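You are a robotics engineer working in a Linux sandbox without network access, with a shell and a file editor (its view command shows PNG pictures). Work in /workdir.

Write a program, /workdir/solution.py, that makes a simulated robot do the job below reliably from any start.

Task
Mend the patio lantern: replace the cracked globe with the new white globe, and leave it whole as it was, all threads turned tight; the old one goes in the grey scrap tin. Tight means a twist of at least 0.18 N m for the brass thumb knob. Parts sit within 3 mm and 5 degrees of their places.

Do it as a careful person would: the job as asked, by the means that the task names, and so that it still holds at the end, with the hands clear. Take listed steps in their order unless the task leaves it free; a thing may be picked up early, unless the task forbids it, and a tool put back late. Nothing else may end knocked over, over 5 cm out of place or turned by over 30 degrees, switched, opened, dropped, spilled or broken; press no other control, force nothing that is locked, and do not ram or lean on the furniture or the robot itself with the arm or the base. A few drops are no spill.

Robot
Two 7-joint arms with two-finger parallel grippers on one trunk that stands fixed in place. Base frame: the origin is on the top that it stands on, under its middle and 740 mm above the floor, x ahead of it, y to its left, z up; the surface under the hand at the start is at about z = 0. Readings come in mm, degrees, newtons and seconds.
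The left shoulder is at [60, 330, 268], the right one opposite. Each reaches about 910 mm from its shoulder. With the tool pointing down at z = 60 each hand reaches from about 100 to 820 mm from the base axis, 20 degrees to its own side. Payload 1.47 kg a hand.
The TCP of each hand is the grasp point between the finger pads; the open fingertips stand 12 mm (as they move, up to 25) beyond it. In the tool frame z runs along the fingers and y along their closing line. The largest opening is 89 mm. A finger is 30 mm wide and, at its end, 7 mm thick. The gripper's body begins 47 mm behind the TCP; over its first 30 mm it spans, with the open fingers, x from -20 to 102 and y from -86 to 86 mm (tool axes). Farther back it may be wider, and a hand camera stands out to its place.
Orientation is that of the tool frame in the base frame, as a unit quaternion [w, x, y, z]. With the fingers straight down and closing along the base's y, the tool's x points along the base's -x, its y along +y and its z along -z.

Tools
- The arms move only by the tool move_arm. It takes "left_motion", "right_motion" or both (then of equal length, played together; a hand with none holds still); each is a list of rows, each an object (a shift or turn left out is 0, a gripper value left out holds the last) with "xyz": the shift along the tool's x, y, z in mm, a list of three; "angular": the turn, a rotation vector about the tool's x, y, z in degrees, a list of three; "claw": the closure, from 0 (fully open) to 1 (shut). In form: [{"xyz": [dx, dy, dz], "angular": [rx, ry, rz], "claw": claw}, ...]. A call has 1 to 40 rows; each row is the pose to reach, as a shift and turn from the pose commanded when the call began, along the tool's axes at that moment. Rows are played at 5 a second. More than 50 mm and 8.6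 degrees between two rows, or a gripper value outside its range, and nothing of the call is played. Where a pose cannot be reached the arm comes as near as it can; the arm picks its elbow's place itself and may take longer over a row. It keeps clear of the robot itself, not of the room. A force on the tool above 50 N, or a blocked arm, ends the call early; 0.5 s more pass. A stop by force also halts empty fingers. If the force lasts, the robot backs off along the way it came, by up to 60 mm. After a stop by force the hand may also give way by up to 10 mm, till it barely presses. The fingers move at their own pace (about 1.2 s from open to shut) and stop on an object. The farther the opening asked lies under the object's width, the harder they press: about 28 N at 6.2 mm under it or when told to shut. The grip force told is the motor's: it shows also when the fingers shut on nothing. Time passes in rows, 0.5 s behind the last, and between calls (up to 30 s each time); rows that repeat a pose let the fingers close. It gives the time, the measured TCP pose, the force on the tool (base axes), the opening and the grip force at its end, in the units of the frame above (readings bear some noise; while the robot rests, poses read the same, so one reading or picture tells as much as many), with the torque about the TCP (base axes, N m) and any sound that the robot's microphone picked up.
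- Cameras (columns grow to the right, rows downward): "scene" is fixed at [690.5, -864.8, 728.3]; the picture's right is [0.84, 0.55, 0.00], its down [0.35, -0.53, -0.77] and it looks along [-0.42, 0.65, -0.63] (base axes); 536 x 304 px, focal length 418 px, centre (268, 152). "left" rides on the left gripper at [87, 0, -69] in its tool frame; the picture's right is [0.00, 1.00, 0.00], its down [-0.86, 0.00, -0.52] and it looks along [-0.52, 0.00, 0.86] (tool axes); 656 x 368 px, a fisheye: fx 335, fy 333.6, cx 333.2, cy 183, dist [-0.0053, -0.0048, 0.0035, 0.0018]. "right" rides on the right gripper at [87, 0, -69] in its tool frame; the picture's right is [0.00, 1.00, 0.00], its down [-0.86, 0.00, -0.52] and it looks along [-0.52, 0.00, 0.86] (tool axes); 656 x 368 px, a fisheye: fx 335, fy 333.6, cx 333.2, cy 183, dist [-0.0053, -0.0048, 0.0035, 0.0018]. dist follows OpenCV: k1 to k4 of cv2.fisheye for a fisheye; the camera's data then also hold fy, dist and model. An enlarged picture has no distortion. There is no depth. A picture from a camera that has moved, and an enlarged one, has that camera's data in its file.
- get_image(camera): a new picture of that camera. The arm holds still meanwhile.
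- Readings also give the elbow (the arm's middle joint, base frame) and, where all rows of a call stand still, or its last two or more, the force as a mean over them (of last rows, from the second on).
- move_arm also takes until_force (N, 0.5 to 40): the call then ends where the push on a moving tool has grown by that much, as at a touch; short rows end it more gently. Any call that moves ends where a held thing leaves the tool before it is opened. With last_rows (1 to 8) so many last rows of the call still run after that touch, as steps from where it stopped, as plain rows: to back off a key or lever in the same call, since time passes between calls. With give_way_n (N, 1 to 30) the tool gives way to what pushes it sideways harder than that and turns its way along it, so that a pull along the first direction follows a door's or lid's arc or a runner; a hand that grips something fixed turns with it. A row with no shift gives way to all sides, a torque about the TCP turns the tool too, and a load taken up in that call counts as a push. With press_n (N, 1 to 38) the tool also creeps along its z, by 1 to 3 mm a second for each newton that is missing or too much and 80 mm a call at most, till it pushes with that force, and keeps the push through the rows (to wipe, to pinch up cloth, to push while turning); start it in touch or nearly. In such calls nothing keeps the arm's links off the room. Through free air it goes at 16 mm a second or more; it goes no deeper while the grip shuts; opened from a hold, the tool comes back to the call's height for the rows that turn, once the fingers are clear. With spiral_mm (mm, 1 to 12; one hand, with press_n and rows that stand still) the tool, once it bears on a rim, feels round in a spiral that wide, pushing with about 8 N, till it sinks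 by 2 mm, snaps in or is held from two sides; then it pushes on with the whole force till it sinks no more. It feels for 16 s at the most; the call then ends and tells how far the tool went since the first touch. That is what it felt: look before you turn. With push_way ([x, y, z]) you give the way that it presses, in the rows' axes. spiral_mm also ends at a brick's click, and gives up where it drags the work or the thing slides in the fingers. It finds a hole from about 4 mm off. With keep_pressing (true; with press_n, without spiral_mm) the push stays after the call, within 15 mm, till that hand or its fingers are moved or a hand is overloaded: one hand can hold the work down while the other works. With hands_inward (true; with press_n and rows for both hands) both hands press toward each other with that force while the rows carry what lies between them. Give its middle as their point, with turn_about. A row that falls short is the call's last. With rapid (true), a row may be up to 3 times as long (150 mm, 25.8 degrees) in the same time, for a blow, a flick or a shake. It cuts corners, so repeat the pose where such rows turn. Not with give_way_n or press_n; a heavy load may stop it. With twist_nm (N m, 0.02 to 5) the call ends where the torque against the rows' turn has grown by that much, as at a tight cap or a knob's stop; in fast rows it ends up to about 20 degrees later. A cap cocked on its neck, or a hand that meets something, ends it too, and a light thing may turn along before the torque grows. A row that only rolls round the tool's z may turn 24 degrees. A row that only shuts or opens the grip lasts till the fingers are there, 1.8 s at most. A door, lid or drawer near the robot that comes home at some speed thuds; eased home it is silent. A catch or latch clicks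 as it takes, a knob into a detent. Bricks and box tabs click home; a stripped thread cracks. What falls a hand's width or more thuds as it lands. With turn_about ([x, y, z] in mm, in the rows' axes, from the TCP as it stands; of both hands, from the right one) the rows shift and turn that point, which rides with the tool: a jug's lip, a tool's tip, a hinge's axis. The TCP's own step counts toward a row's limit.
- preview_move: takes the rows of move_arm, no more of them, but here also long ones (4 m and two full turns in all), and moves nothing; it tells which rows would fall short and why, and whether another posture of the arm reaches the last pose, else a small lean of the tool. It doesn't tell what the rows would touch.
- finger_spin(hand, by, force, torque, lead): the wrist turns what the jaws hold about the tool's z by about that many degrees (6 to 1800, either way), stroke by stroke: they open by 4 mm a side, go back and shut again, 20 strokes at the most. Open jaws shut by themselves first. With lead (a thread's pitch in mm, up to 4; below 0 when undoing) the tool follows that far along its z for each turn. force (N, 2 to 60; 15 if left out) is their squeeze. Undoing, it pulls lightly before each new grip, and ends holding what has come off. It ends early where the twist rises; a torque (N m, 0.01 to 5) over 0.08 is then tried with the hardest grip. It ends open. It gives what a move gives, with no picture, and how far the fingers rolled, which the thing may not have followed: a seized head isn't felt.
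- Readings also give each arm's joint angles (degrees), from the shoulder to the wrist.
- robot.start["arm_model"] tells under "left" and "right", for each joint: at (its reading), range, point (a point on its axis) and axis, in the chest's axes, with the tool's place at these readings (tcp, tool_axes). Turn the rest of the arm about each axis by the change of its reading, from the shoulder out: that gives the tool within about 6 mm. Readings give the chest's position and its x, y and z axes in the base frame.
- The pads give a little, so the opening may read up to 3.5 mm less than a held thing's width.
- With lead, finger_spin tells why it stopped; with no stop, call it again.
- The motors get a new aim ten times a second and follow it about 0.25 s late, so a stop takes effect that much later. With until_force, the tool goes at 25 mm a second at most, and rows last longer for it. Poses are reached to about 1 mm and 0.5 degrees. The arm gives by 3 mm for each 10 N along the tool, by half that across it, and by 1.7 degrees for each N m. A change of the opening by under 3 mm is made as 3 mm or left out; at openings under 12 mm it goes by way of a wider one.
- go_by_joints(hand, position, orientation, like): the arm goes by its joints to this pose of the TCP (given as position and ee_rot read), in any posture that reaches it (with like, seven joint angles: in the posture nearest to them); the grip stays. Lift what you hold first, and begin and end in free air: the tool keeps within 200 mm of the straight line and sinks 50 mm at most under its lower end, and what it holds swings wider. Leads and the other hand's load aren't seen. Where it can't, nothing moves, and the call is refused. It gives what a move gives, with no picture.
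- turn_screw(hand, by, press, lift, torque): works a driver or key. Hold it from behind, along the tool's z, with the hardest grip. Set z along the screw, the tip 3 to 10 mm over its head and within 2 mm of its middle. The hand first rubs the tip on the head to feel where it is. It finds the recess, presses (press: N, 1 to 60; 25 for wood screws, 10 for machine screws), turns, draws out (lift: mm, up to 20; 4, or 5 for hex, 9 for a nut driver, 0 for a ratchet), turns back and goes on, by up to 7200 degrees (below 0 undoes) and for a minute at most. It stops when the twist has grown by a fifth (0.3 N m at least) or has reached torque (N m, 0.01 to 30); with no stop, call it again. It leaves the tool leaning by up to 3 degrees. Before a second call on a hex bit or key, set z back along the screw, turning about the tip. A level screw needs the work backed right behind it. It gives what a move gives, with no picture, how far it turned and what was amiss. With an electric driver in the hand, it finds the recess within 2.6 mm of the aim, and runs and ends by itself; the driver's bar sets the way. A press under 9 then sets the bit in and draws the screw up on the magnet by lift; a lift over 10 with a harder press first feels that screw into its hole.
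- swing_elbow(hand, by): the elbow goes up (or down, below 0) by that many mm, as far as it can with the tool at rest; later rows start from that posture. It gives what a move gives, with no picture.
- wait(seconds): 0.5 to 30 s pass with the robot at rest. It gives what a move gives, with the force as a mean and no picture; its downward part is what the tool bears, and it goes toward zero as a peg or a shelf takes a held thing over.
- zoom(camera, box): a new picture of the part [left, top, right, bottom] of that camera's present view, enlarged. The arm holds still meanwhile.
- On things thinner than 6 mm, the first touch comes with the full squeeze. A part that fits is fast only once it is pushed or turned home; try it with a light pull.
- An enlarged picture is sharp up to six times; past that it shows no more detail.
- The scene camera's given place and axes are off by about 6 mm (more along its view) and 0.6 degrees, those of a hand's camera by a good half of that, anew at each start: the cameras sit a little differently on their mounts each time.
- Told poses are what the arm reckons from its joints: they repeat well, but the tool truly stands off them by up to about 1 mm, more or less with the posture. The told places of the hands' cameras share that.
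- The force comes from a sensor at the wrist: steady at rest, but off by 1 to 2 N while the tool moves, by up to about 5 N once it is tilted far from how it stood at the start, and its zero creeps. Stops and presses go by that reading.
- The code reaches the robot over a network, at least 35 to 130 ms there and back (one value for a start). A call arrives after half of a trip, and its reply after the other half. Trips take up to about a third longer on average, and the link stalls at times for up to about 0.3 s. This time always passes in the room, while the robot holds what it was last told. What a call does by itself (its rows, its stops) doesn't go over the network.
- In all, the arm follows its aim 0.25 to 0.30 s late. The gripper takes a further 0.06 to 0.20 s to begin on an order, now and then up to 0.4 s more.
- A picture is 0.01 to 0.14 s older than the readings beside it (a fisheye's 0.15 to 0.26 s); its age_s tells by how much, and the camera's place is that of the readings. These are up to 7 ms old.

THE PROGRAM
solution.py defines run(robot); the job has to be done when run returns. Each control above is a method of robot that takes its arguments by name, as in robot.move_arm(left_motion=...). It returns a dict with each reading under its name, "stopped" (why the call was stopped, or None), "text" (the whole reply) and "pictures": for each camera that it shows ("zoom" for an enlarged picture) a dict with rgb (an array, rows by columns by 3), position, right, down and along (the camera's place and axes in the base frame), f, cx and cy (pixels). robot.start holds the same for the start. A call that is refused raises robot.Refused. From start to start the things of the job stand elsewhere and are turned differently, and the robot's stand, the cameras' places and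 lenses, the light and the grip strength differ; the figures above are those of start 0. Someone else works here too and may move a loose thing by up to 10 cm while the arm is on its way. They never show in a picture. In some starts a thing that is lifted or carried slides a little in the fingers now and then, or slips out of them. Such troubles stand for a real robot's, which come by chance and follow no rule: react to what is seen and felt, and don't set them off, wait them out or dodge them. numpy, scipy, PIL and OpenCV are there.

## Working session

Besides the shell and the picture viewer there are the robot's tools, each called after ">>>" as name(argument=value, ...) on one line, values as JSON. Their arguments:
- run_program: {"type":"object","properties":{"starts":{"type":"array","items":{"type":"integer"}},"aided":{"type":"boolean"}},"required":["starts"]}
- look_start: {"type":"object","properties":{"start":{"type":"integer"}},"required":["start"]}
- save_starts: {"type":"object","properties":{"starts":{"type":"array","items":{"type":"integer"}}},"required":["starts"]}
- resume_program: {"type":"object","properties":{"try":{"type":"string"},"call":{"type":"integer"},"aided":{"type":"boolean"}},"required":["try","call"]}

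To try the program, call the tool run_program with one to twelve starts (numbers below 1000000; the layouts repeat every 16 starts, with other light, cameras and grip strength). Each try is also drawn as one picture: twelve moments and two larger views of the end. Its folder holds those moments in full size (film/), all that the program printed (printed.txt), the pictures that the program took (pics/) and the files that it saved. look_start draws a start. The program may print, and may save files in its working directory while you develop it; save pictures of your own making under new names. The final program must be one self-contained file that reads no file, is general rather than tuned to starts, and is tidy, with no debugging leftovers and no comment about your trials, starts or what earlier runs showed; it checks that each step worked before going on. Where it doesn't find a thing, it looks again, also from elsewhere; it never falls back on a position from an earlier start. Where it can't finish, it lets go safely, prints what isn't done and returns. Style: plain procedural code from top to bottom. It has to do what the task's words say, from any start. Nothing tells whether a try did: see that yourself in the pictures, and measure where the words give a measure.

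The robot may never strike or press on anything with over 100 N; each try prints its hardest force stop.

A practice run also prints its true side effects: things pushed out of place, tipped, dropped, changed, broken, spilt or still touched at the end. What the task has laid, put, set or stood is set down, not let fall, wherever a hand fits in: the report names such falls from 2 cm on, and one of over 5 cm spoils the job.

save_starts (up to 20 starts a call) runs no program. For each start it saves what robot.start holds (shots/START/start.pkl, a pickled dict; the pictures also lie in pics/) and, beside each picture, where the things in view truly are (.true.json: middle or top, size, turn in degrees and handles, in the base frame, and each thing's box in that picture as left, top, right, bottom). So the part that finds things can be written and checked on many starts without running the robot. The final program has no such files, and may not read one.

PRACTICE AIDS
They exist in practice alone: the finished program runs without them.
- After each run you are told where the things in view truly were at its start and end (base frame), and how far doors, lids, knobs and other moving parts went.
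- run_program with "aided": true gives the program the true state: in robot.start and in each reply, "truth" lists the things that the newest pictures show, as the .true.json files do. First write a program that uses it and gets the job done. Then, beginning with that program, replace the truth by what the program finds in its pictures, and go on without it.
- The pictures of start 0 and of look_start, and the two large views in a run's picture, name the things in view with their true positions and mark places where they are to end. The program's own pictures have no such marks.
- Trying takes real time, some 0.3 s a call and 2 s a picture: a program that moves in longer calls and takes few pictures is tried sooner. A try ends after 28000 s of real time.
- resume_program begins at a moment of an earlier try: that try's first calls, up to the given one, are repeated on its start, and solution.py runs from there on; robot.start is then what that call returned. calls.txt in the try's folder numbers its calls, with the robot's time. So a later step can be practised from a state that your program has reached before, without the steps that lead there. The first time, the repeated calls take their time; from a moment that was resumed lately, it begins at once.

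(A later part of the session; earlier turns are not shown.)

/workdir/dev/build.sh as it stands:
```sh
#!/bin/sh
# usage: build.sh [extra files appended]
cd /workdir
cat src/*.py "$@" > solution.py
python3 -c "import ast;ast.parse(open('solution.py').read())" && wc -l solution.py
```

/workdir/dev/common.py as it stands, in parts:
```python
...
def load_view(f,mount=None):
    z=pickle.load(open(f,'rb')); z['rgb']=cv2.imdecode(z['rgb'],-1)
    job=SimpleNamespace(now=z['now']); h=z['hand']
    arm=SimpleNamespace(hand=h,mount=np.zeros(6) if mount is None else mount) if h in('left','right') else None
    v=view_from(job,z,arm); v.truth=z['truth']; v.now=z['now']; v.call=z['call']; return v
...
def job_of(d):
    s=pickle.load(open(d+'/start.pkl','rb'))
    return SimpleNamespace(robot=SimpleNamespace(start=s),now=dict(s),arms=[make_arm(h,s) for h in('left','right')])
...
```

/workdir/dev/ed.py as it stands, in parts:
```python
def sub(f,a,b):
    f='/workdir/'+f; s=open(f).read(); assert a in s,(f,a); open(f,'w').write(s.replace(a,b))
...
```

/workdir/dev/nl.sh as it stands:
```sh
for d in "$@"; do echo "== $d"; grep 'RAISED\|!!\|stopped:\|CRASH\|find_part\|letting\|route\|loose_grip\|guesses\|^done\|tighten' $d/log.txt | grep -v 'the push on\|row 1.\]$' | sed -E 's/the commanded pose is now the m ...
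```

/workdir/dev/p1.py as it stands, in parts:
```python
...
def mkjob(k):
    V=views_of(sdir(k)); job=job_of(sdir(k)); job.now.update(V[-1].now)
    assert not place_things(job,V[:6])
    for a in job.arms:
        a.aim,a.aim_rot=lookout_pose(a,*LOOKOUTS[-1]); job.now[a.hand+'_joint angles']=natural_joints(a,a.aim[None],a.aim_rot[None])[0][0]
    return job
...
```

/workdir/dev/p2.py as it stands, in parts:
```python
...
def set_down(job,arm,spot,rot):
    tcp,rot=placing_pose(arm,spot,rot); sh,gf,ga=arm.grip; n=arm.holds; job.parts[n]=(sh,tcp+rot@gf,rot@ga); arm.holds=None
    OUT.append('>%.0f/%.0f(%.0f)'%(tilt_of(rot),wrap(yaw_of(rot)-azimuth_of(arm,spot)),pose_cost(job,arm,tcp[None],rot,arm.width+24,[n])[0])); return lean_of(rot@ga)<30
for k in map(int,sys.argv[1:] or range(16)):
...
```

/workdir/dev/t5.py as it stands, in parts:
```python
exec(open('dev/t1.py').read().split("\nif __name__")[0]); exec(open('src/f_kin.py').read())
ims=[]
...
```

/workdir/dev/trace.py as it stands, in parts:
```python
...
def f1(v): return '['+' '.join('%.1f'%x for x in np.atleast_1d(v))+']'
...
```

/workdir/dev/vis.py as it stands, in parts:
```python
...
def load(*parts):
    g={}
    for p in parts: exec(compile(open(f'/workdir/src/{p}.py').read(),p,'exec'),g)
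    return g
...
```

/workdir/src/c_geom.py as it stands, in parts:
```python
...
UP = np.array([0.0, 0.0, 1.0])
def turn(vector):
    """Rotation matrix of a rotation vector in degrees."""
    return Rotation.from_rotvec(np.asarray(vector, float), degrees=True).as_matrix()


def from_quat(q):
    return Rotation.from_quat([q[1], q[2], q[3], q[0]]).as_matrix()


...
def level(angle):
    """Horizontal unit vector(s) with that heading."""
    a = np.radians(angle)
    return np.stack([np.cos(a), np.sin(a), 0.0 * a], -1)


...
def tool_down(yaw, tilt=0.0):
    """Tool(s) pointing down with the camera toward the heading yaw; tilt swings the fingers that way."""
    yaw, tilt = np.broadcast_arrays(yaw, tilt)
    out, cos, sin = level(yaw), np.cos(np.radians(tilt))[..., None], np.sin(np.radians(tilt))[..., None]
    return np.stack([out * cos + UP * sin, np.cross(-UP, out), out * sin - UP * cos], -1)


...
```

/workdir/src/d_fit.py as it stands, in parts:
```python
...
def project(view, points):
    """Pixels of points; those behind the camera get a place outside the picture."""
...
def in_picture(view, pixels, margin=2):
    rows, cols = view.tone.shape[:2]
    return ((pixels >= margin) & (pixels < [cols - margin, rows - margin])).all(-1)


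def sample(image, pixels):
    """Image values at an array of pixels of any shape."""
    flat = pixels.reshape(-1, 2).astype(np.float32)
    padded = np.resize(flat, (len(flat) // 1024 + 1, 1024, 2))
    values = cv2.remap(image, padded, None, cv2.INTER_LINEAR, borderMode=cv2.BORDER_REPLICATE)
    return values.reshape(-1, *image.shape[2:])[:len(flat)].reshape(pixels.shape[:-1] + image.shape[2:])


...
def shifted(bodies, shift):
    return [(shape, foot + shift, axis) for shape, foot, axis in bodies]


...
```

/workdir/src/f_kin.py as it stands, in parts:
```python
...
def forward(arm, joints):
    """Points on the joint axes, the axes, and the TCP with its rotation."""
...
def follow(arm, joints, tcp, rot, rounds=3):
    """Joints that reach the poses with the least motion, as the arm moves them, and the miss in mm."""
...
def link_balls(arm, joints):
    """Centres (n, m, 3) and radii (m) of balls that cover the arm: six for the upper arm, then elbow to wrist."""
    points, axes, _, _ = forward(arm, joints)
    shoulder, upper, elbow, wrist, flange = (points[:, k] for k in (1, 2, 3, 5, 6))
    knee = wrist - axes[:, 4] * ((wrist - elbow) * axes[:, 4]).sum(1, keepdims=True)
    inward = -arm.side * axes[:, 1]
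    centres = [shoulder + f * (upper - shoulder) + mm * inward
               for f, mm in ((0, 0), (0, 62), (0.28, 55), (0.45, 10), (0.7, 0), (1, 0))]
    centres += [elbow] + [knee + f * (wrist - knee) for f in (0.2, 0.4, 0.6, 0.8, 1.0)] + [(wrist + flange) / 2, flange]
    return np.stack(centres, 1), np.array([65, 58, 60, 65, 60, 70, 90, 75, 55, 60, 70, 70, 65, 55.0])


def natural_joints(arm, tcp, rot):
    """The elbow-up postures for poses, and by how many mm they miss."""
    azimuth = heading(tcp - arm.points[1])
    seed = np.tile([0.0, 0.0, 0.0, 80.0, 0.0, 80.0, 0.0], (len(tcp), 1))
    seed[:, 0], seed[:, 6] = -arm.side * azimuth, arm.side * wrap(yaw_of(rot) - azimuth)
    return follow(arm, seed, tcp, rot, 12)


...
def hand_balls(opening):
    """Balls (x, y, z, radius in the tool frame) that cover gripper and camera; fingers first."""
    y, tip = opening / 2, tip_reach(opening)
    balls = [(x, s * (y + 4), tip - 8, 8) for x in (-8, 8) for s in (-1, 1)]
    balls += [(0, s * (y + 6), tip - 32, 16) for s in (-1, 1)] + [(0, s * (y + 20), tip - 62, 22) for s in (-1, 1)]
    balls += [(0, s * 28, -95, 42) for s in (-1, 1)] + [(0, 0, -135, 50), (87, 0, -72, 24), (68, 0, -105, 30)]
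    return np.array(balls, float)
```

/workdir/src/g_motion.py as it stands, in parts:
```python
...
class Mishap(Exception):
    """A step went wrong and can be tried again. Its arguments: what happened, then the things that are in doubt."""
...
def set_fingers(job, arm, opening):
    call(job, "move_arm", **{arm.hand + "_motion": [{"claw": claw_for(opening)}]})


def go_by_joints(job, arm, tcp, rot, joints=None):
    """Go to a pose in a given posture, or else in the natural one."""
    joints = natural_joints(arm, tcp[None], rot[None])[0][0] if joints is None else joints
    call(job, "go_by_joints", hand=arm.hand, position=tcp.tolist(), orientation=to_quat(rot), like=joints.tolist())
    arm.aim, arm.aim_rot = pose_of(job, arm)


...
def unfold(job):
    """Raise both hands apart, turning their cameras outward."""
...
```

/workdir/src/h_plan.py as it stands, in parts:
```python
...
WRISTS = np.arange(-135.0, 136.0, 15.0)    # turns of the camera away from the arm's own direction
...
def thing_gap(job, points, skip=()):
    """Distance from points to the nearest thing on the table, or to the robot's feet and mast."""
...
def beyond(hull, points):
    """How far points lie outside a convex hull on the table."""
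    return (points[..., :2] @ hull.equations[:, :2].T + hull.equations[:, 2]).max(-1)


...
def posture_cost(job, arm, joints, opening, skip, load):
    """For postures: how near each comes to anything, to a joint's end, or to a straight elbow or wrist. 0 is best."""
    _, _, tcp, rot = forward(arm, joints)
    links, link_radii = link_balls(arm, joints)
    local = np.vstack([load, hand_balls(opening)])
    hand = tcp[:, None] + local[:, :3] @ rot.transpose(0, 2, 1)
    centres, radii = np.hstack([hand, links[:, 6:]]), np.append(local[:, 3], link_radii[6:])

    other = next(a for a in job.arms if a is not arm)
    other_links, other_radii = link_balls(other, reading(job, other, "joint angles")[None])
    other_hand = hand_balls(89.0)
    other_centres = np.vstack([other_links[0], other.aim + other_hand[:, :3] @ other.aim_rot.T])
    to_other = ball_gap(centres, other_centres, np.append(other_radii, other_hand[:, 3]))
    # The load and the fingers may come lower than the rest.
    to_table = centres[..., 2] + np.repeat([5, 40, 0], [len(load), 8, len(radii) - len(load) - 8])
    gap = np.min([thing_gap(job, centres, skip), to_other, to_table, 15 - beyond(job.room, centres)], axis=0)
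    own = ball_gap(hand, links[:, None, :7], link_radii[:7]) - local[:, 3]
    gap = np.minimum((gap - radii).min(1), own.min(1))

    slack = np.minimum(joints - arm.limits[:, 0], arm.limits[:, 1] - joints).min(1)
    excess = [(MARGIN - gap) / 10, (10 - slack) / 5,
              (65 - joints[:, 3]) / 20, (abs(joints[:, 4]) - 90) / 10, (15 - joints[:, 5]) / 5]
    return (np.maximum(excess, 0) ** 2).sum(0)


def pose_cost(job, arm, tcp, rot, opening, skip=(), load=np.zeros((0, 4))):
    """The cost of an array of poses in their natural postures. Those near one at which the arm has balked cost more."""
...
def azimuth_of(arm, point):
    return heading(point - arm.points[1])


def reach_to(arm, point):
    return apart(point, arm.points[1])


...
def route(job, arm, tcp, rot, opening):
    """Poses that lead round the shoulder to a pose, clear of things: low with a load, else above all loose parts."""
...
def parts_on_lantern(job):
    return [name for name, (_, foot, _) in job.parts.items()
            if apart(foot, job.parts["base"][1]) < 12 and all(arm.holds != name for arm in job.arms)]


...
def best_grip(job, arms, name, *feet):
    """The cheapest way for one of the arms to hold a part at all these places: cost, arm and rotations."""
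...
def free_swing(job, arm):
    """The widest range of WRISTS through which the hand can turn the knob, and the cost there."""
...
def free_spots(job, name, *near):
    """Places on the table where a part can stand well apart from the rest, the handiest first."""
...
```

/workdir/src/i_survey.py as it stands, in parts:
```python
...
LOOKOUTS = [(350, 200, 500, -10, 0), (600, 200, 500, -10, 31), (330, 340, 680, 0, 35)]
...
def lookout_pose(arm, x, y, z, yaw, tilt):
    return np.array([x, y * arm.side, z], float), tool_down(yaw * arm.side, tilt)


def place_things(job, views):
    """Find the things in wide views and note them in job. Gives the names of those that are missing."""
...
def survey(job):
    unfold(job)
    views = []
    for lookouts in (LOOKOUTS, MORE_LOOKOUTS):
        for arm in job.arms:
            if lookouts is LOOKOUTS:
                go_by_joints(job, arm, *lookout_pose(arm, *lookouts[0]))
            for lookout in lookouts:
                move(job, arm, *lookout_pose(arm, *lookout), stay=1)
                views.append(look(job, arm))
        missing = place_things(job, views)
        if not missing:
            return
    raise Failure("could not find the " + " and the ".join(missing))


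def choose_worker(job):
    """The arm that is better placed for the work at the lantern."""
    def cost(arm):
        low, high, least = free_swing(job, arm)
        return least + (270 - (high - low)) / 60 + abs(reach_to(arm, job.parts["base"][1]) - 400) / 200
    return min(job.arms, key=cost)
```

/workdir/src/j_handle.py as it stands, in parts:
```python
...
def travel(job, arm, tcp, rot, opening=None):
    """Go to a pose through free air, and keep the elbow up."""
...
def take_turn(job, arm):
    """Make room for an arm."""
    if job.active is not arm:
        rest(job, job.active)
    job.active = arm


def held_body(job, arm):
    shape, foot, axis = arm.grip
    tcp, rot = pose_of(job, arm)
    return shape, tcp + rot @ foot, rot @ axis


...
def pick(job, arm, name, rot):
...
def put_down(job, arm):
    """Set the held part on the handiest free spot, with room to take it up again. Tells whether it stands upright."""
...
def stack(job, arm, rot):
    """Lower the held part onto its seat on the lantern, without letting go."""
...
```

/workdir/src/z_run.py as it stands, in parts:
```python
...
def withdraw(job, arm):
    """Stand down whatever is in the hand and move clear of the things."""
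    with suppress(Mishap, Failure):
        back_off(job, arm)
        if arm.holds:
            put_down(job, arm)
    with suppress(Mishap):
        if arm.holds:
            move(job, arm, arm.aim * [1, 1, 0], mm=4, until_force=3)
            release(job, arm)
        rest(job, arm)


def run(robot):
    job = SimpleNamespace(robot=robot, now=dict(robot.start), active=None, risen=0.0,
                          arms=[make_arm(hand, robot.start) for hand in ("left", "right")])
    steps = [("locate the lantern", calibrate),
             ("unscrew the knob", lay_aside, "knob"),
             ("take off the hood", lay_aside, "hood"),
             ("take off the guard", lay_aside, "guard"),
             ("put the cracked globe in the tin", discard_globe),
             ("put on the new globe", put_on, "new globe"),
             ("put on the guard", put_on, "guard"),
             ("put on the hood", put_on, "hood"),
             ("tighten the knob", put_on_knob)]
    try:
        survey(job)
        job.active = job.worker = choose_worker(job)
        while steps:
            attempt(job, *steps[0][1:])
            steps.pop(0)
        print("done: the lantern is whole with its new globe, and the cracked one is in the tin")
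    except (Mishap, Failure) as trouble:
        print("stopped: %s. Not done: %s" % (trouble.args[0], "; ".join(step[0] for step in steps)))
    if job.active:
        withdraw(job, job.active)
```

```bash
cd /workdir && cat > dev/w3.py <<'E'
# replay the logged rows and report how near the elbow housings came to the room's walls
exec(open('dev/common.py').read())
import json
def room_of(k):
    T={t['name']:t for t in json.load(open(f'/workdir/shots/{k%16}/pics/000_scene.true.json'))['things']}['lantern scrap']
    return np.array(T['top'],float),turn([0,0,T['yaw']])
for d in sys.argv[1:]:
    k=int(d.split('start')[1]); job=job_of(d); c=pickle.load(open(d+'/calls.pkl','rb')); now=dict(job.now); o,R=room_of(k); rec=[]
    for i,x in enumerate(c):
        for arm in job.arms:
            rows=x['args'].get(arm.hand+'_motion'); J=[np.array(now[arm.hand+'_joint angles'],float)[None]]
            if rows and len(rows)>2 and not x['r']['stopped']:
                p,q=np.array(now[arm.hand+'_position']),from_quat(now[arm.hand+'_ee_rot'])
                for r in rows: J.append(follow(arm,J[-1],(p+q@r.get('xyz',[0,0,0]))[None],(q@turn(r.get('angular',[0,0,0])))[None],4)[0])
            J=np.vstack(J+[np.array(x['r'].get(arm.hand+'_joint angles',J[-1][0]))[None]])
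            P,A,tcp,rot=forward(arm,J); b,rad=link_balls(arm,J); b=b[:,:14]; rad=rad[:14]
            out=A[:,1]*arm.side; out=A[:,3]*np.sign((A[:,3]*out).sum(1,keepdims=True))
            hb=hand_balls(89.); H=tcp[:,None]+hb[:,:3]@rot.transpose(0,2,1)
            C=np.hstack([b,(P[:,3]+55*out)[:,None],H]); rr=np.r_[rad,70,hb[:,3]]
            L=(C-o)@R; y=L[...,1]+rr; xx=L[...,0]+rr
            rec.append((y.max(),xx.max(),i,arm.hand[0],y.max(0).argmax(),xx.max(0).argmax()))
        now.update(x['r'])
    a=sorted(rec,key=lambda r:-r[0]); b=max(rec,key=lambda r:r[1]); seen=[]; 
    for r in a:
        if all(abs(r[0]-s[0])>0.3 for s in seen): seen.append(r)
    print(d[5:],'L%d'%(k%16),'back gap',' '.join('%.0f(#%d%s b%d)'%(492-r[0],r[2],r[3],r[4]) for r in seen[:3]),'| max x %.0f(#%d%s b%d)'%(b[1],b[2],b[3],b[5]))
E
python3 dev/w3.py runs/021_start11 runs/025_* runs/026_* runs/027_*
```

```text
021_start11 L11 back gap 5(#362r b14) 22(#13r b14) 31(#172r b5) | max x 999(#15r b5)
025_start208 L0 back gap 34(#4l b21) 130(#0l b21) 138(#7l b17) | max x 614(#217r b26)
025_start209 L1 back gap 21(#6l b14) 22(#40l b14) 22(#253l b14) | max x 545(#196r b26)
025_start210 L2 back gap 22(#13r b14) 39(#8r b14) 40(#10r b14) | max x 1004(#160l b5)
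025_start211 L3 back gap 200(#11r b26) 201(#4l b26) 329(#182l b26) | max x 889(#0r b14)
025_start212 L4 back gap 22(#8l b14) 22(#134l b14) 39(#1l b14) | max x 574(#187r b26)
025_start213 L5 back gap 200(#11r b26) 201(#4l b26) 311(#160r b26) | max x 902(#59r b14)
025_start214 L6 back gap 23(#13r b14) 23(#158r b14) 40(#8r b14) | max x 1013(#140l b5)
025_start215 L7 back gap 21(#13r b14) 22(#150r b14) 40(#8r b14) | max x 1003(#169l b5)
025_start216 L8 back gap 200(#4l b26) 201(#11r b26) 365(#0r b26) | max x 855(#470r b6)
025_start217 L9 back gap 22(#6l b14) 23(#133l b14) 40(#1l b14) | max x 515(#192r b26)
025_start218 L10 back gap 20(#6l b14) 21(#112l b14) 39(#1l b14) | max x 501(#237r b26)
025_start219 L11 back gap 18(#168r b5) 21(#13r b14) 32(#160r b5) | max x 1007(#15r b5)
026_start1 L1 back gap 20(#6l b14) 20(#133l b14) 21(#233l b14) | max x 542(#191r b26)
026_start11 L11 back gap 16(#156r b5) 20(#533r b14) 23(#148r b5) | max x 1002(#15r b5)
026_start13 L13 back gap 200(#11r b26) 371(#0r b26) 379(#0l b21) | max x 815(#134r b5)
026_start15 L15 back gap 21(#6l b14) 31(#0l b14) 40(#2l b14) | max x 362(#4l b26)
026_start2 L2 back gap 21(#13r b14) 22(#65r b14) 22(#303r b14) | max x 1003(#423l b5)
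026_start210 L2 back gap 22(#13r b14) 22(#127r b14) 22(#311r b14) | max x 1001(#365l b5)
026_start216 L8 back gap 200(#4l b26) 365(#0r b26) 386(#0l b21) | max x 856(#345r b6)
026_start220 L12 back gap 200(#4l b26) 201(#5l b26) 201(#11r b26) | max x 1018(#58r b14)
026_start221 L13 back gap 200(#4l b26) 201(#11r b26) 345(#0l b13) | max x 843(#201r b6)
026_start222 L14 back gap 21(#13r b14) 22(#218r b14) 22(#396r b14) | max x 997(#15l b5)
026_start223 L15 back gap 22(#6l b14) 22(#26l b14) 22(#239l b14) | max x 550(#18r b26)
026_start8 L8 back gap 200(#4l b26) 201(#11r b26) 369(#0r b26) | max x 857(#348r b6)
027_start11 L11 back gap -0(#430r b14) 22(#13r b14) 39(#9r b14) | max x 1002(#15r b5)
027_start15 L15 back gap 21(#6l b14) 21(#96l b14) 22(#270l b14) | max x 550(#378r b26)
027_start304 L0 back gap 35(#4l b21) 130(#0l b21) 130(#1l b21) | max x 614(#212r b26)
027_start305 L1 back gap 22(#6l b14) 22(#118l b14) 23(#315l b14) | max x 542(#191r b26)
027_start306 L2 back gap 22(#15r b14) 22(#161r b14) 39(#8r b14) | max x 998(#15l b5)
027_start307 L3 back gap 201(#4l b26) 328(#183l b26) 371(#0r b26) | max x 881(#0r b14)
027_start308 L4 back gap 9(#0l b14) 14(#1l b14) 21(#6l b14) | max x 574(#187r b26)
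027_start309 L5 back gap 200(#4l b26) 200(#11r b26) 306(#238r b26) | max x 913(#67r b14)
027_start310 L6 back gap 21(#13r b14) 22(#142r b14) 39(#9r b14) | max x 994(#398l b5)
027_start313 L9 back gap 21(#8l b14) 21(#166l b14) 39(#2l b14) | max x 516(#181r b26)
```

```bash
cd /workdir && cat > dev/w4.py <<'E'
exec(open('dev/common.py').read())
for d in ['runs/027_start305','runs/027_start15','runs/027_start313']:
    V=[load_view(f) for f in sorted(glob.glob(d+'/v*.pkl'))[:6]]
    def sweep(make,vals):
        out=[]
        for v in vals:
            P=make(v); S=[];W=[]
            for view in V:
                px=project(view,P); g=view.tone.mean(-1); g=g-cv2.GaussianBlur(g,(0,0),4)
                S.append(sample(g,px)); W.append(in_picture(view,px,6)&(sample(view.tone[...,0]-view.tone[...,1],px)<0.08)&(sample(cv2.GaussianBlur(view.tone.mean(-1),(0,0),3),px)>4))
            S=np.array(S)*np.array(W); tot=(S.sum(0)**2-(S**2).sum(0)).sum()/(S**2).sum(); out.append(tot)
        return np.array(out)
    gx,gz=np.meshgrid(np.arange(300,1200,3.),np.arange(10,500,6.))
    ys=np.arange(460,580,4.); s=sweep(lambda y:np.dstack([gx,gx*0+y,gz]),ys); print('side',ys[s.argmax()],s.max())
    gy,gz=np.meshgrid(np.arange(-900,480,3.),np.arange(-100,500,6.))
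    xs=np.arange(1150,1600,8.); s=sweep(lambda x:np.dstack([gy*0+x,gy,gz]),xs); print('end',xs[s.argmax()],s.max())
E
python3 dev/w4.py
```

```text
side 512.0 0.163376
end 1334.0 nan
side 512.0 0.19293015
end 1334.0 nan
side 524.0 0.14561523
end 1326.0 nan/workdir/dev/w4.py:11: RuntimeWarning: invalid value encountered in scalar divide
  S=np.array(S)*np.array(W); tot=(S.sum(0)**2-(S**2).sum(0)).sum()/(S**2).sum(); out.append(tot)
```

```bash
cd /workdir && cat > dev/w5.py <<'E'
# simulate unfold from many start postures and report the gaps to the walls
exec(open('dev/w3.py').read().split('for d in sys.argv')[0])
def gaps(arm,J,o,R):
    P,A,tcp,rot=forward(arm,J); b,rad=link_balls(arm,J); b=b[:,:14]; rad=rad[:14]
    out=A[:,1]*arm.side; out=A[:,3]*np.sign((A[:,3]*out).sum(1,keepdims=True))
    hb=hand_balls(89.); H=tcp[:,None]+hb[:,:3]@rot.transpose(0,2,1)
    C=np.hstack([b,(P[:,3]+55*out)[:,None],H]); rr=np.r_[rad,70,hb[:,3]]
    L=(C-o)@R; return 492-(L[...,1]+rr).max(1),1030-(L[...,0]+rr).max(1)
seen={}
for f in sorted(glob.glob('runs/*/start.pkl')+glob.glob('shots/*/start.pkl')):
    d=os.path.dirname(f); k=int(d.split('start')[1] if 'runs' in d else d.split('/')[1])
    if k in seen: continue
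    job=job_of(d)
    if job.now.get('t',0)>0: continue
    seen[k]=1; o,R=room_of(k); got={}
    def call(job,name,**a): got.update(a)
    unfold(job); line_=[]
    for arm in job.arms:
        J=[np.array(job.now[arm.hand+'_joint angles'],float)[None]]; p,q=arm.aim,arm.aim_rot
        for r in got[arm.hand+'_motion']: J.append(follow(arm,J[-1],(p+q@r['xyz'])[None],(q@turn(r['angular']))[None],4)[0])
        tcp,rot=lookout_pose(arm,*LOOKOUTS[0]); n=natural_joints(arm,tcp[None],rot[None])[0]
        J=np.vstack(J+[J[-1]+(n-J[-1])*f for f in np.linspace(.1,1,10)]); a,b=gaps(arm,J,o,R)
        if min(a.min(),b.min())<30: line_.append('%s back %.0f->%.0f@%d end %.0f->%.0f@%d j%s p%s'%(arm.hand,a[0],a.min(),a.argmin(),b[0],b.min(),b.argmin(),J[0].round(),p.round()))
    if line_: print(k,k%16,*line_)
print(len(seen))
E
python3 dev/w5.py
```

```text
308 4 left back 15->9@19 end 796->745@25 j[  78.  -19.  -34.  106.  -10.   90. -134.] p[379. 100. 390.]
100 4 left back 20->5@19 end 858->754@25 j[  82.  -18.  -26.  106.   -8.   91. -124.] p[317.  41. 396.]
50
```

```bash
cd /workdir && sed -i 's/(S\*\*2).sum(); out/((S**2).sum()+1e-6); out/' dev/w4.py && python3 dev/w4.py; cat > dev/w6.py <<'E'
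exec(open('dev/common.py').read())
for d in ['runs/026_start220','runs/027_start309','runs/027_start305','runs/027_start310','runs/027_start304']:
    job=job_of(d); V=[load_view(f) for f in sorted(glob.glob(d+'/v*.pkl'))[:6]]
    place_things(job,V); print(d,job.room.points[job.room.vertices].astype(int).tolist())
    if '220' in d:
        def sweep(make,vals):
            out=[]
            for v in vals:
                P=make(v); S=[];W=[]
                for view in V:
                    px=project(view,P); g=view.tone.mean(-1); g=g-cv2.GaussianBlur(g,(0,0),4)
                    S.append(sample(g,px)); W.append(in_picture(view,px,6)&(sample(view.tone[...,0]-view.tone[...,1],px)<0.08)&(sample(cv2.GaussianBlur(view.tone.mean(-1),(0,0),3),px)>4))
                S=np.array(S)*np.array(W); tot=(S.sum(0)**2-(S**2).sum(0)).sum()/((S**2).sum()+1e-6); out.append(tot)
            return np.array(out)
        gx,gz=np.meshgrid(np.arange(-200,850,3.),np.arange(-300,500,6.))
        ys=np.arange(-900,-560,8.); s=sweep(lambda y:np.dstack([gx,gx*0+y,gz]),ys); print('end',ys[s.argmax()],(s*100).round())
c=pickle.load(open('runs/026_start220/calls.pkl','rb')); print([ (x['r']['right_position'],x['r']['right_joint angles'],x['r']['right_elbow']) for x in c[57:60]])
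E
python3 dev/w6.py
```

```text
side 512.0 0.163376
end 1206.0 0.0
side 512.0 0.19293015
end 1214.0 0.0
side 524.0 0.14561523
end 1198.0 0.0008551181
runs/026_start220 [[-400, 576], [-400, -240], [-200, -480], [-46, -600], [476, -600], [560, -594], [842, -570], [842, 678], [836, 762], [710, 894], [-172, 894]]
end -868.0 [25. 27. 33. 42. 45. 39. 29. 22. 17. 14. 12. 13. 14. 15. 15. 17. 18. 19. 20. 20. 20. 20. 20. 21. 20. 21. 22. 21. 22. 23. 29. 31. 35. 38. 25. 19. 18. 20. 24. 28. 22. 20. 18.]
runs/027_start309 [[-400, 738], [-400, -288], [-52, -636], [-28, -654], [-4, -660], [572, -666], [632, -666], [836, -660], [842, -648], [854, 366], [854, 594], [848, 666], [722, 894], [-202, 894]]
runs/027_start305 [[1022, -900], [1070, 474], [1070, 486], [182, 660], [-200, 480], [-400, 234], [-400, -696], [-250, -900]]
runs/027_start310 [[1076, -492], [1196, 738], [1196, 894], [68, 894], [-10, 876], [-200, 480], [-200, -480], [-4, -492]]
runs/027_start304 [[-400, 366], [-400, -798], [-160, -900], [626, -900], [854, -672], [1064, -456], [1064, -450], [968, -60], [356, 552], [266, 636], [32, 702], [26, 702], [-58, 684], [-292, 492]]
[([282.7, -206.8, 171.4], [82.0, -61.4, -46.9, 158.8, -41.5, 76.7, -97.5], [64.9, -572.9, 440.0]), ([281.9, -207.0, 171.7], [81.8, -61.7, -46.7, 159.0, -41.5, 76.7, -97.5], [64.0, -574.0, 439.0]), ([282.6, -206.9, 171.5], [82.0, -61.4, -46.9, 158.8, -41.4, 76.7, -97.6], [64.0, -573.0, 440.3])]
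```

>>> save_starts(starts=[2001,2004,2009,2010,2015,2020,2036,2052,2068,2002,2006,2007,2011,2014,2012,2028,2027,2030,2031,2084])

```text
shots/2001: start.pkl, pics/000_scene.true.json, pics/000_right.true.json, pics/000_left.true.json
shots/2004: start.pkl, pics/000_scene.true.json, pics/000_right.true.json, pics/000_left.true.json
shots/2009: start.pkl, pics/000_scene.true.json, pics/000_right.true.json, pics/000_left.true.json
shots/2010: start.pkl, pics/000_scene.true.json, pics/000_right.true.json, pics/000_left.true.json
shots/2015: start.pkl, pics/000_scene.true.json, pics/000_right.true.json, pics/000_left.true.json
shots/2020: start.pkl, pics/000_scene.true.json, pics/000_right.true.json, pics/000_left.true.json
shots/2036: start.pkl, pics/000_scene.true.json, pics/000_right.true.json, pics/000_left.true.json
shots/2052: start.pkl, pics/000_scene.true.json, pics/000_right.true.json, pics/000_left.true.json
shots/2068: start.pkl, pics/000_scene.true.json, pics/000_right.true.json, pics/000_left.true.json
shots/2002: start.pkl, pics/000_scene.true.json, pics/000_right.true.json, pics/000_left.true.json
shots/2006: start.pkl, pics/000_scene.true.json, pics/000_right.true.json, pics/000_left.true.json
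shots/2007: start.pkl, pics/000_scene.true.json, pics/000_right.true.json, pics/000_left.true.json
shots/2011: start.pkl, pics/000_scene.true.json, pics/000_right.true.json, pics/000_left.true.json
shots/2014: start.pkl, pics/000_scene.true.json, pics/000_right.true.json, pics/000_left.true.json
shots/2012: start.pkl, pics/000_scene.true.json, pics/000_right.true.json, pics/000_left.true.json
shots/2028: start.pkl, pics/000_scene.true.json, pics/000_right.true.json, pics/000_left.true.json
shots/2027: start.pkl, pics/000_scene.true.json, pics/000_right.true.json, pics/000_left.true.json
shots/2030: start.pkl, pics/000_scene.true.json, pics/000_right.true.json, pics/000_left.true.json
shots/2031: start.pkl, pics/000_scene.true.json, pics/000_right.true.json, pics/000_left.true.json
shots/2084: start.pkl, pics/000_scene.true.json, pics/000_right.true.json, pics/000_left.true.json
```

```bash
cd /workdir && python3 - <<'E'
s=open('dev/w5.py').read()
s=s.replace("seen={}","import inspect\nsrc=open('src/g_motion.py').read(); src=src[src.index('def unfold'):src.index('def roll')]\nif len(sys.argv)>1: exec(src.replace('[400.0, 230.0 * arm.side, 480.0]','[%s, %s * arm.side, %s]'%tuple(sys.argv[1:4])))\nseen={}").replace("min(a.min(),b.min())<30","a.min()<36")
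open('dev/w5.py','w').write(s)
E
python3 dev/w5.py; echo; python3 dev/w5.py 480. 230. 450.; echo;  python3 dev/w5.py 500. 260. 450.
```

```text
15 15 left back 31->31@0 end 899->838@25 j[  50.  -18.  -12.  108.   -4.   89. -142.] p[376. 112. 386.]
308 4 left back 15->9@19 end 796->745@25 j[  78.  -19.  -34.  106.  -10.   90. -134.] p[379. 100. 390.]
100 4 left back 20->5@19 end 858->754@25 j[  82.  -18.  -26.  106.   -8.   91. -124.] p[317.  41. 396.]
2004 4 left back 13->9@18 end 796->745@25 j[  77.  -20.  -33.  108.  -11.   89. -134.] p[379. 101. 381.]
2036 4 left back -2->-2@0 end 865->754@26 j[  73.  -24.  -21.  108.   -8.   94. -126.] p[310.  82. 410.]
2052 4 left back 19->-2@23 end 792->748@20 j[  92.  -18.  -44.  104.  -13.   90. -131.] p[384.  80. 386.]
2068 4 left back 28->5@24 end 791->747@25 j[  82.  -16.  -37.  109.  -10.   84. -133.] p[384.  75. 357.]
2084 4 left back 6->6@0 end 798->746@25 j[  78.  -21.  -34.  110.  -12.   88. -134.] p[377. 104. 370.]
70

15 15 left back 31->31@0 end 899->758@25 j[  50.  -18.  -12.  108.   -4.   89. -142.] p[376. 112. 386.]
308 4 left back 15->15@0 end 796->665@25 j[  78.  -19.  -34.  106.  -10.   90. -134.] p[379. 100. 390.]
100 4 left back 20->20@0 end 858->674@25 j[  82.  -18.  -26.  106.   -8.   91. -124.] p[317.  41. 396.]
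2004 4 left back 13->13@0 end 796->665@25 j[  77.  -20.  -33.  108.  -11.   89. -134.] p[379. 101. 381.]
2036 4 left back -2->-2@0 end 865->674@25 j[  73.  -24.  -21.  108.   -8.   94. -126.] p[310.  82. 410.]
2052 4 left back 19->19@0 end 792->669@25 j[  92.  -18.  -44.  104.  -13.   90. -131.] p[384.  80. 386.]
2068 4 left back 28->28@0 end 791->667@25 j[  82.  -16.  -37.  109.  -10.   84. -133.] p[384.  75. 357.]
2084 4 left back 6->6@0 end 798->666@25 j[  78.  -21.  -34.  110.  -12.   88. -134.] p[377. 104. 370.]
70

15 15 left back 31->31@0 end 899->738@25 j[  50.  -18.  -12.  108.   -4.   89. -142.] p[376. 112. 386.]
308 4 left back 15->15@0 end 796->645@25 j[  78.  -19.  -34.  106.  -10.   90. -134.] p[379. 100. 390.]
100 4 left back 20->20@0 end 858->654@25 j[  82.  -18.  -26.  106.   -8.   91. -124.] p[317.  41. 396.]
2004 4 left back 13->13@0 end 796->645@25 j[  77.  -20.  -33.  108.  -11.   89. -134.] p[379. 101. 381.]
2036 4 left back -2->-2@0 end 865->654@25 j[  73.  -24.  -21.  108.   -8.   94. -126.] p[310.  82. 410.]
2052 4 left back 19->19@0 end 792->649@25 j[  92.  -18.  -44.  104.  -13.   90. -131.] p[384.  80. 386.]
2068 4 left back 28->28@0 end 791->647@25 j[  82.  -16.  -37.  109.  -10.   84. -133.] p[384.  75. 357.]
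2084 4 left back 6->6@0 end 798->646@25 j[  78.  -21.  -34.  110.  -12.   88. -134.] p[377. 104. 370.]
70
```

```bash
cd /workdir && cp -r src bak/src_0900 && python3 - <<'E'
exec(open('dev/common.py').read())
job=job_of('runs/027_start11')
for arm in job.arms:
    P,A,_,_=forward(arm,np.array([[0,0,0,80,0,80,0.]])); print(arm.hand,A[0,1],A[0,3])
E
cat dev/ed.py; sed -n 1,60p dev/p1.py
```

```text
left [0. 1. 0.] [ 0.  1. -0.]
right [0. 1. 0.] [ 0.  1. -0.]
def sub(f,a,b):
    f='/workdir/'+f; s=open(f).read(); assert a in s,(f,a); open(f,'w').write(s.replace(a,b))
def cut(f,a,b,new):
    f='/workdir/'+f; s=open(f).read(); i=s.index(a); j=s.index(b,i) if b else len(s); open(f,'w').write(s[:i]+new+s[j:])
exec(open('/workdir/dev/common.py').read())
def mkjob(k):
    V=views_of(sdir(k)); job=job_of(sdir(k)); job.now.update(V[-1].now)
    assert not place_things(job,V[:6])
    for a in job.arms:
        a.aim,a.aim_rot=lookout_pose(a,*LOOKOUTS[-1]); job.now[a.hand+'_joint angles']=natural_joints(a,a.aim[None],a.aim_rot[None])[0][0]
    return job
def desc(g,*feet): return '%s %.1f t%.0f w%s'%(g[1].hand[0],g[0],tilt_of(g[2][0]),[int(round(wrap(yaw_of(r)-azimuth_of(g[1],f)))) for r,f in zip(g[2],feet)])
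if __name__=='__main__':
  for k in map(int,sys.argv[1:] or range(16)):
    job=mkjob(k); t0=time.time(); w=job.worker=choose_worker(job); L=job.parts['base'][1]
    out='%2d %s %s'%(k,w.hand[0],[tuple(round(x) for x in free_swing(job,a)) for a in job.arms])
    for n in ('knob','hood','guard'):
        f=job.parts[n][1]; S=free_spots(job,n,f)
        c=[(best_grip(job,[w],n,f,s),s) for s in S[:8]]; g,s=min(c,key=lambda x:x[0][0]+np.linalg.norm((x[1]-f)[:2])/100)
        job.parts[n]=(n,s,UP); out+=' |%s d%.0f %s'%(n[0],np.linalg.norm((s-f)[:2]),desc(g,f,s))
    f=job.parts['old globe'][1]; T=job.tin[1]+UP*4
    out+=' |old '+desc(best_grip(job,[w],'old globe',f,T),f,T)+' or '+desc(best_grip(job,job.arms,'old globe',T),T)
    job.parts['old globe']=('globe',T,UP); G=job.parts['new globe'][1]
    out+=' |new '+desc(best_grip(job,[w],'new globe',G,f),G,f)+' or '+desc(best_grip(job,job.arms,'new globe',G),G)
    print(out.replace(', ',','),'%.1fs'%(time.time()-t0))
```

```bash
cd /workdir && python3 dev/p1.py > /tmp/p1_before.txt; python3 - <<'E'
exec(open('/workdir/dev/ed.py').read())
sub('src/f_kin.py','''    centres += [elbow] + [knee + f * (wrist - knee) for f in (0.2, 0.4, 0.6, 0.8, 1.0)] + [(wrist + flange) / 2, flange]
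    return np.stack(centres, 1), np.array([65, 58, 60, 65, 60, 70, 90, 75, 55, 60, 70, 70, 65, 55.0])''','''    centres += [elbow, elbow + 55 * arm.side * axes[:, 3]]
    centres += [knee + f * (wrist - knee) for f in (0.2, 0.4, 0.6, 0.8, 1.0)] + [(wrist + flange) / 2, flange]
    return np.stack(centres, 1), np.array([65, 58, 60, 65, 60, 70, 90, 70, 75, 55, 60, 70, 70, 65, 55.0])''')
sub('src/h_plan.py','15 - beyond(job.room, centres)','-beyond(job.room, centres)')
sub('src/g_motion.py','[400.0, 230.0 * arm.side, 480.0]','[480.0, 230.0 * arm.side, 460.0]')
for f in ('dev/w3.py','dev/w5.py'): sub(f,'b=b[:,:14]; rad=rad[:14]','b=np.delete(b,7,1); rad=np.delete(rad,7)')
E
python3 dev/p1.py > /tmp/p1_after.txt; sed -i 's/ [0-9.]*s$//' /tmp/p1_*.txt; diff /tmp/p1_before.txt /tmp/p1_after.txt
cat > dev/w7.py <<'E'
# plan the way to rest from the lantern for each layout and wrist angle, follow it as the arm would, report the wall gap
exec(open('dev/p1.py').read().split("if __name__")[0])
exec(open('dev/w5.py').read().split("import inspect")[0].replace("exec(open('dev/w3.py').read().split('for d in sys.argv')[0])","exec(open('dev/w3.py').read().split('for d in sys.argv')[0].replace(\"exec(open('dev/common.py').read())\",''))"))
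for k in range(16):
    job=mkjob(k); w=job.worker=choose_worker(job); L=job.parts['base'][1]; o,R=room_of(k); out=[]
    lo,hi,_=free_swing(job,w)
    for wrist in (lo,hi):
        w.aim,w.aim_rot=L+UP*192,tool_down(azimuth_of(w,L)+wrist)
        try: poses=route(job,w,*lookout_pose(w,*LOOKOUTS[-1]),89.)
        except Mishap: out.append('refused'); continue
        J=natural_joints(w,*map(np.array,zip(*poses)))[0]; a,b=gaps(w,J,o,R); out.append('%.0f/%.0f'%(a.min(),b.min()))
    print(k,w.hand,*out,end=' | ')
E
python3 dev/w7.py
```

```text
0 right 581/487 589/515 | 1 right 650/571 634/588 | 2 left 710/47 706/44 | 3 right 477/182 478/182 | 4 right 580/598 559/623 | 5 right 456/322 455/318 | 6 left 639/41 665/39 | 7 left 687/40 695/46 | 8 right 478/247 478/247 | 9 right 716/697 722/702 | 10 right 713/636 718/642 | 11 right 47/45 47/45 | 12 right 470/156 458/156 | 13 right 478/271 478/271 | 14 left 651/48 672/46 | 15 right 638/533 617/537 | 
```

```bash
cd /workdir && python3 - <<'E'
exec(open('/workdir/dev/ed.py').read())
sub('src/z_run.py','''    except (Mishap, Failure) as trouble:
        print("stopped: %s. Not done: %s" % (trouble.args[0], "; ".join(step[0] for step in steps)))''','''    except Exception as trouble:    # whatever it is, the hand still has to let go safely
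        print("stopped: %s. Not done: %s" % (trouble, "; ".join(step[0] for step in steps)))''')
sub('src/i_survey.py','''                go_by_joints(job, arm, *lookout_pose(arm, *lookouts[0]))
''','''                with suppress(Mishap):
                    go_by_joints(job, arm, *lookout_pose(arm, *lookouts[0]))
''')
E
cat dev/x_fall.py dev/fl.sh; cat dev/trace.py | cut -c1-220
```

```text
def run(robot):
    job = SimpleNamespace(robot=robot, now=dict(robot.start), active=None, risen=0.0, arms=[make_arm(hand, robot.start) for hand in ("left", "right")])
    rng = np.random.default_rng(int(abs(robot.start['left_position'][0]) * 10))
    survey(job); arm = job.active = job.worker = choose_worker(job)
    for s in ((calibrate,), (lay_aside, 'knob'), (lay_aside, 'hood'), (lay_aside, 'guard')): attempt(job, *s)
    def flip(name): job.parts[name] = reversed_body(job.parts[name])
    def spoil(job, name, mode, done):
        if done: return
        done.append(1); take_turn(job, arm)
        if mode == 'invert':
            flip(name); take_loose(job, name); put_down(job, job.active); take_turn(job, arm); flip(name); find_again(job, name); flip(name)
            for _ in range(2):
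                take_loose(job, name)
                try:
                    if put_down(job, job.active): break
                except Mishap: break
        else:
            pick(job, arm, name, best_grip(job, [arm], name, job.parts[name][1])[2][0])
            tilt = {'knob': rng.uniform(55, 70), 'hood': 100}.get(name, rng.uniform(40, 60))
            spots = np.array(free_spots(job, name, arm.aim)); rots = tool_down(azimuth_of(arm, spots)[:, None] + WRISTS, tilt)
            c = pose_cost(job, arm, spots[:, None] + UP * mode + 0 * rots[..., 2], rots, 89, [name]) + (WRISTS / 150) ** 2; i, j = np.unravel_index(c.argmin(), c.shape)
            travel(job, arm, spots[i] + UP * mode, rots[i, j])
            if name == 'hood': lower(job, arm, 44)
            job.parts[name] = held_body(job, arm); arm.holds = None; set_fingers(job, arm, 89)
        print('SPOILT', name, mode)
        raise Mishap('dropped on purpose', name)
    for name, mode in FALLS:
        try: attempt(job, spoil, name, mode, []); print('RESULT', name, mode, terr(name, job.parts[name]))
        except Failure as e: print('RESULT FAILED', name, mode, e); job.parts[name] = resting_body(PARTS[name][0], job.parts[name][1] * [1, 1, 0], UP)
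    withdraw(job, job.active)
FALLS = [('hood', 100), ('knob', 60), ('guard', 85), ('new globe', 70)]
for d in "$@"; do echo "== $d"; sed -n '/lay_aside guard DONE/,$p' $d/log.txt | grep 'RAISED\|!!\|RESULT\|SPOILT\|stopped:\|CRASH\|find_part\|letting\|route\|loose_grip\|lower' | grep -v 'the push on\|row 1.\]$' | sed -E 's/the commanded pose is now the measured one//; s/ F\[.*//; s/ t[0-9]+ / /; s/\.[0-9]([] ])/\1/g; s/np.float64//g' | cut -c1-${W:-130}; done

# ---- dev tracing
TN={'base':'lantern base','new globe':'new white globe','old globe':'cracked globe','guard':'wire guard','hood':'lantern hood','knob':'brass thumb knob'}
def f1(v): return '['+' '.join('%.1f'%x for x in np.atleast_1d(v))+']'
def terr(name, body):
    t=TRUTH.get(TN[name])
    if not t: return ''
    h={'base':148,'globe':70,'guard':75,'hood':21,'knob':19}[body[0]]
    return '%s err%s tilt %.1f/%s'%(name,f1(body[1]+body[2]*h/2-t['centre']),np.degrees(np.arccos(np.clip(body[2][2],-1,1))),t.get('tilt'))
def hs(job,arm): return 'p%s F%s T%.2f w%.0f op%.1f'%(f1(reading(job,arm,'position')),f1(felt(job,arm)),twist(job,arm),wrist_of(arm),reading(job,arm,'opening'))
def kn():
    k,b=TRUTH.get('brass thumb knob'),TRUTH.get('lantern base')
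    return ' knob%s y%s base%s y%s'%(f1(k['centre']),k['yaw'],f1(b['centre'][:2]),b['yaw']) if k and b else ''
def traced(name,show):
    f=globals().get(name)
    if f is None: return
    def g(*a,**k):
        job=a[0]
        try: r=f(*a,**k)
        except Exception as e:
            if not getattr(e,'_t',0): print('#%d t%.0f %s RAISED %r'%(job.robot.k,job.now['t'],name,e)); e._t=1
            raise
        s=show(r,*a,**k)
        if s is not None: print('#%d t%.0f %s %s'%(job.robot.k,job.now['t'],name,s))
        return r
    globals()[name]=g
_search=search; LAST={}
def search(*a,**k):
    r=_search(*a,**k); LAST['s']=r; return r
traced('measure',lambda r,job,view,names,*a,**k:'%s s%.2f %s '%(r,LAST['s'][1],f1(LAST['s'][0][:2]))+' '.join(terr(n,job.parts[n]).split(' tilt')[0] for n in dict.fromkeys([names[0],names[-1]])))
traced('measure_grip',lambda r,job,arm,*a,**k:'grip%s '%f1(arm.grip[1])+terr(arm.holds,held_body(job,arm)))
traced('calibrate',lambda r,job:'%s %s %s '%(job.worker.hand,f1(job.worker.mount[:3]),f1(np.degrees(job.worker.mount[3:])))+terr('base',job.parts['base']))
traced('settle',lambda r,job,arm,tcp,*a,**k:f1(reading(job,arm,'position')-tcp) if np.linalg.norm((reading(job,arm,'position')-tcp)*[1,1,.5])>.5 and k.get('tries',3)>1 else None)
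traced('grasp',lambda r,job,arm,name,*a:name+' '+hs(job,arm))
traced('bear',lambda r,job,arm,f:'%s '%f+hs(job,arm) if f else None)
traced('screw',lambda r,job,arm,d,*a,**k:'%s/%.0f %s r%.1f '%(r,d,a[1:],job.risen)+hs(job,arm)+kn())
traced('is_attached',lambda r,job,arm:str(r)+' '+hs(job,arm))
traced('lower',lambda r,job,arm,h:'%s %.1f/%.1f '%(arm.holds,r,h)+hs(job,arm))
def _rc(r,job,arm,tcp,rot,op):
    c=pose_cost(job,arm,np.array([p[0] for p in r]),np.array([p[1] for p in r]),op,[arm.holds],load_balls(arm))
    return 'to%s n%d cost %.1f at %d ends %.1f %.1f'%(f1(tcp),len(r),c.max(),c.argmax(),c[0],c[-1]) if c.max()>max(4,c[0]+1) else None
traced('route',_rc)
traced('go_by_joints',lambda r,job,arm,tcp,rot,j=None:None if j is None else 'off %s like %s drift %.0f'%(f1(arm.aim-tcp),f1(abs(reading(job,arm,'joint angles')-j).max()),drift_of(arm,reading(job,arm,'joint angles')[None
for _n in ('survey','lay_aside','put_on','discard_globe','unscrew','screw_on','find_again'): traced(_n,lambda r,job,*a:' '.join(x for x in a if isinstance(x,str))+' DONE')
for _n in ('travel','lift','pick','stack','set_down','hover_over','take_knob'): traced(_n,lambda *a,**k:None)
traced('find_on_lantern',lambda r,job,arm,name:'%s %s z%.1f'%(name,r,job.parts[name][1][2]))
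traced('tighten',lambda r,job,arm,w,t:'%s %.2f'%(r,t)+kn())
traced('find_tin',lambda r,job,*a:'%s s%.2f %s'%(r,LAST['s'][1],f1(job.tin[1])))
traced('fit_loose_part',lambda r,job,*a:None) if 0 else None
_flp=fit_loose_part
def fit_loose_part(*a):
    r=_flp(*a); LAST['f']=r[0]; return r
traced('loose_grip',lambda r,job,arm,name,*a:'%s %s cost %.1f %s tilt %.0f roll %.2f'%(name,arm.hand,r[0],f1(r[2]),tilt_of(r[3]),r[3][2,1]))
traced('take_loose',lambda *a:None)
traced('put_down',lambda r,job,arm:'%s tilt %.0f w%.0f'%(r,tilt_of(arm.aim_rot),wrist_of(arm)))
traced('find_part',lambda r,job,arm,name,*a:'%s sh%.2f %s %s'%(r,LAST.get('f',0),f1(job.parts[name][2]),terr(name,job.parts[name])))
_bg=best_guesses
def best_guesses(views,bodies,radius,*a,**k):
    r=_bg(views,bodies,radius,*a,**k)
    if radius==STRAY:
        o=[]
        for s,b in r:
            if all(np.linalg.norm(middle_of(b)-m)>25 for _,m in o): o.append((s,middle_of(b)))
        print('   guesses',' '.join('%.2f%s'%(s,f1(m[:2])) for s,m in o[:3]))
    return r
```

```bash
cd /workdir && cat > dev/x_upset.py <<'E'

# ---- dev: exercise the recovery paths by spoiling the program's own notes and by tipping the hood
_attempt = attempt
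def attempt(job, step, *a):
    rng = np.random.default_rng(job.robot.k); arm = job.worker
    def away(p, mm):
        for _ in range(200):
            s = level(rng.uniform(0, 360)) * mm
            if beyond(job.room, p + s) < -60 and 230 < reach_to(arm, p + s) < 700 and (p + s)[0] > 120 and thing_gap(job, (p + s) * [1, 1, 0] + UP * 20, parts_on_lantern(job) + ['tin']) > 30: return s
        return s * 0
    def lantern(mm):
        names = parts_on_lantern(job); s = away(job.parts['base'][1], mm); job.parts.update(zip(names, shifted([job.parts[n] for n in names], s))); print('SPOILT lantern', f1(s))
    if step is calibrate:
        s = level(rng.uniform(0, 360)) * 85; job.tin = 'tin', job.tin[1] + s, job.tin[2]; print('SPOILT tin', f1(s))
    if a == ('new globe',): lantern(60)
    if step is put_on_knob:
        s = away(job.parts['knob'][1], 220); job.parts['knob'] = shifted([job.parts['knob']], s)[0]; print('SPOILT knob', f1(s))
    if a == ('hood',) and step is put_on:
        def spoil(job, done):
            if done: return
            done.append(1); name = 'hood'; take_turn(job, arm)
            pick(job, arm, name, best_grip(job, [arm], name, job.parts[name][1])[2][0])
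            spots = np.array(free_spots(job, name, arm.aim)); rots = tool_down(azimuth_of(arm, spots)[:, None] + WRISTS, 88)
            c = pose_cost(job, arm, spots[:, None] + UP * 115 + 0 * rots[..., 2], rots, 89, [name]) + (WRISTS / 150) ** 2; i, j = np.unravel_index(c.argmin(), c.shape)
            if c.min() > 6: print('SPOILT nothing', c.min()); put_down(job, arm); return
            travel(job, arm, spots[i] + UP * 115, rots[i, j])
            job.parts[name] = held_body(job, arm); arm.holds = None; set_fingers(job, arm, 89); print('SPOILT hood')
            raise Mishap('dropped on purpose', name)
        _attempt(job, spoil, [])
    return _attempt(job, step, *a)
E
sed -i 's/loose_grip\\|guesses/SPOILT\\|find_tin\\|loose_grip\\|guesses/' dev/nl.sh; cat dev/nl.sh; dev/build.sh dev/trace.py dev/x_upset.py dev/wrap.py
```

```text
for d in "$@"; do echo "== $d"; grep 'RAISED\|!!\|stopped:\|CRASH\|find_part\|letting\|route\|SPOILT\|find_tin\|loose_grip\|guesses\|^done\|tighten' $d/log.txt | grep -v 'the push on\|row 1.\]$' | sed -E 's/the commanded pose is now the measured one//; s/ F\[.*//; s/ t[0-9]+ / /; s/([0-9])\.[0-9]([] ])/\1\2/g; s/np.float64//g; s/ knob\[.*//; s/^done.*/done/' | grep -v 'held thing left' | cut -c1-${W:-130}; done
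1956 solution.py
```

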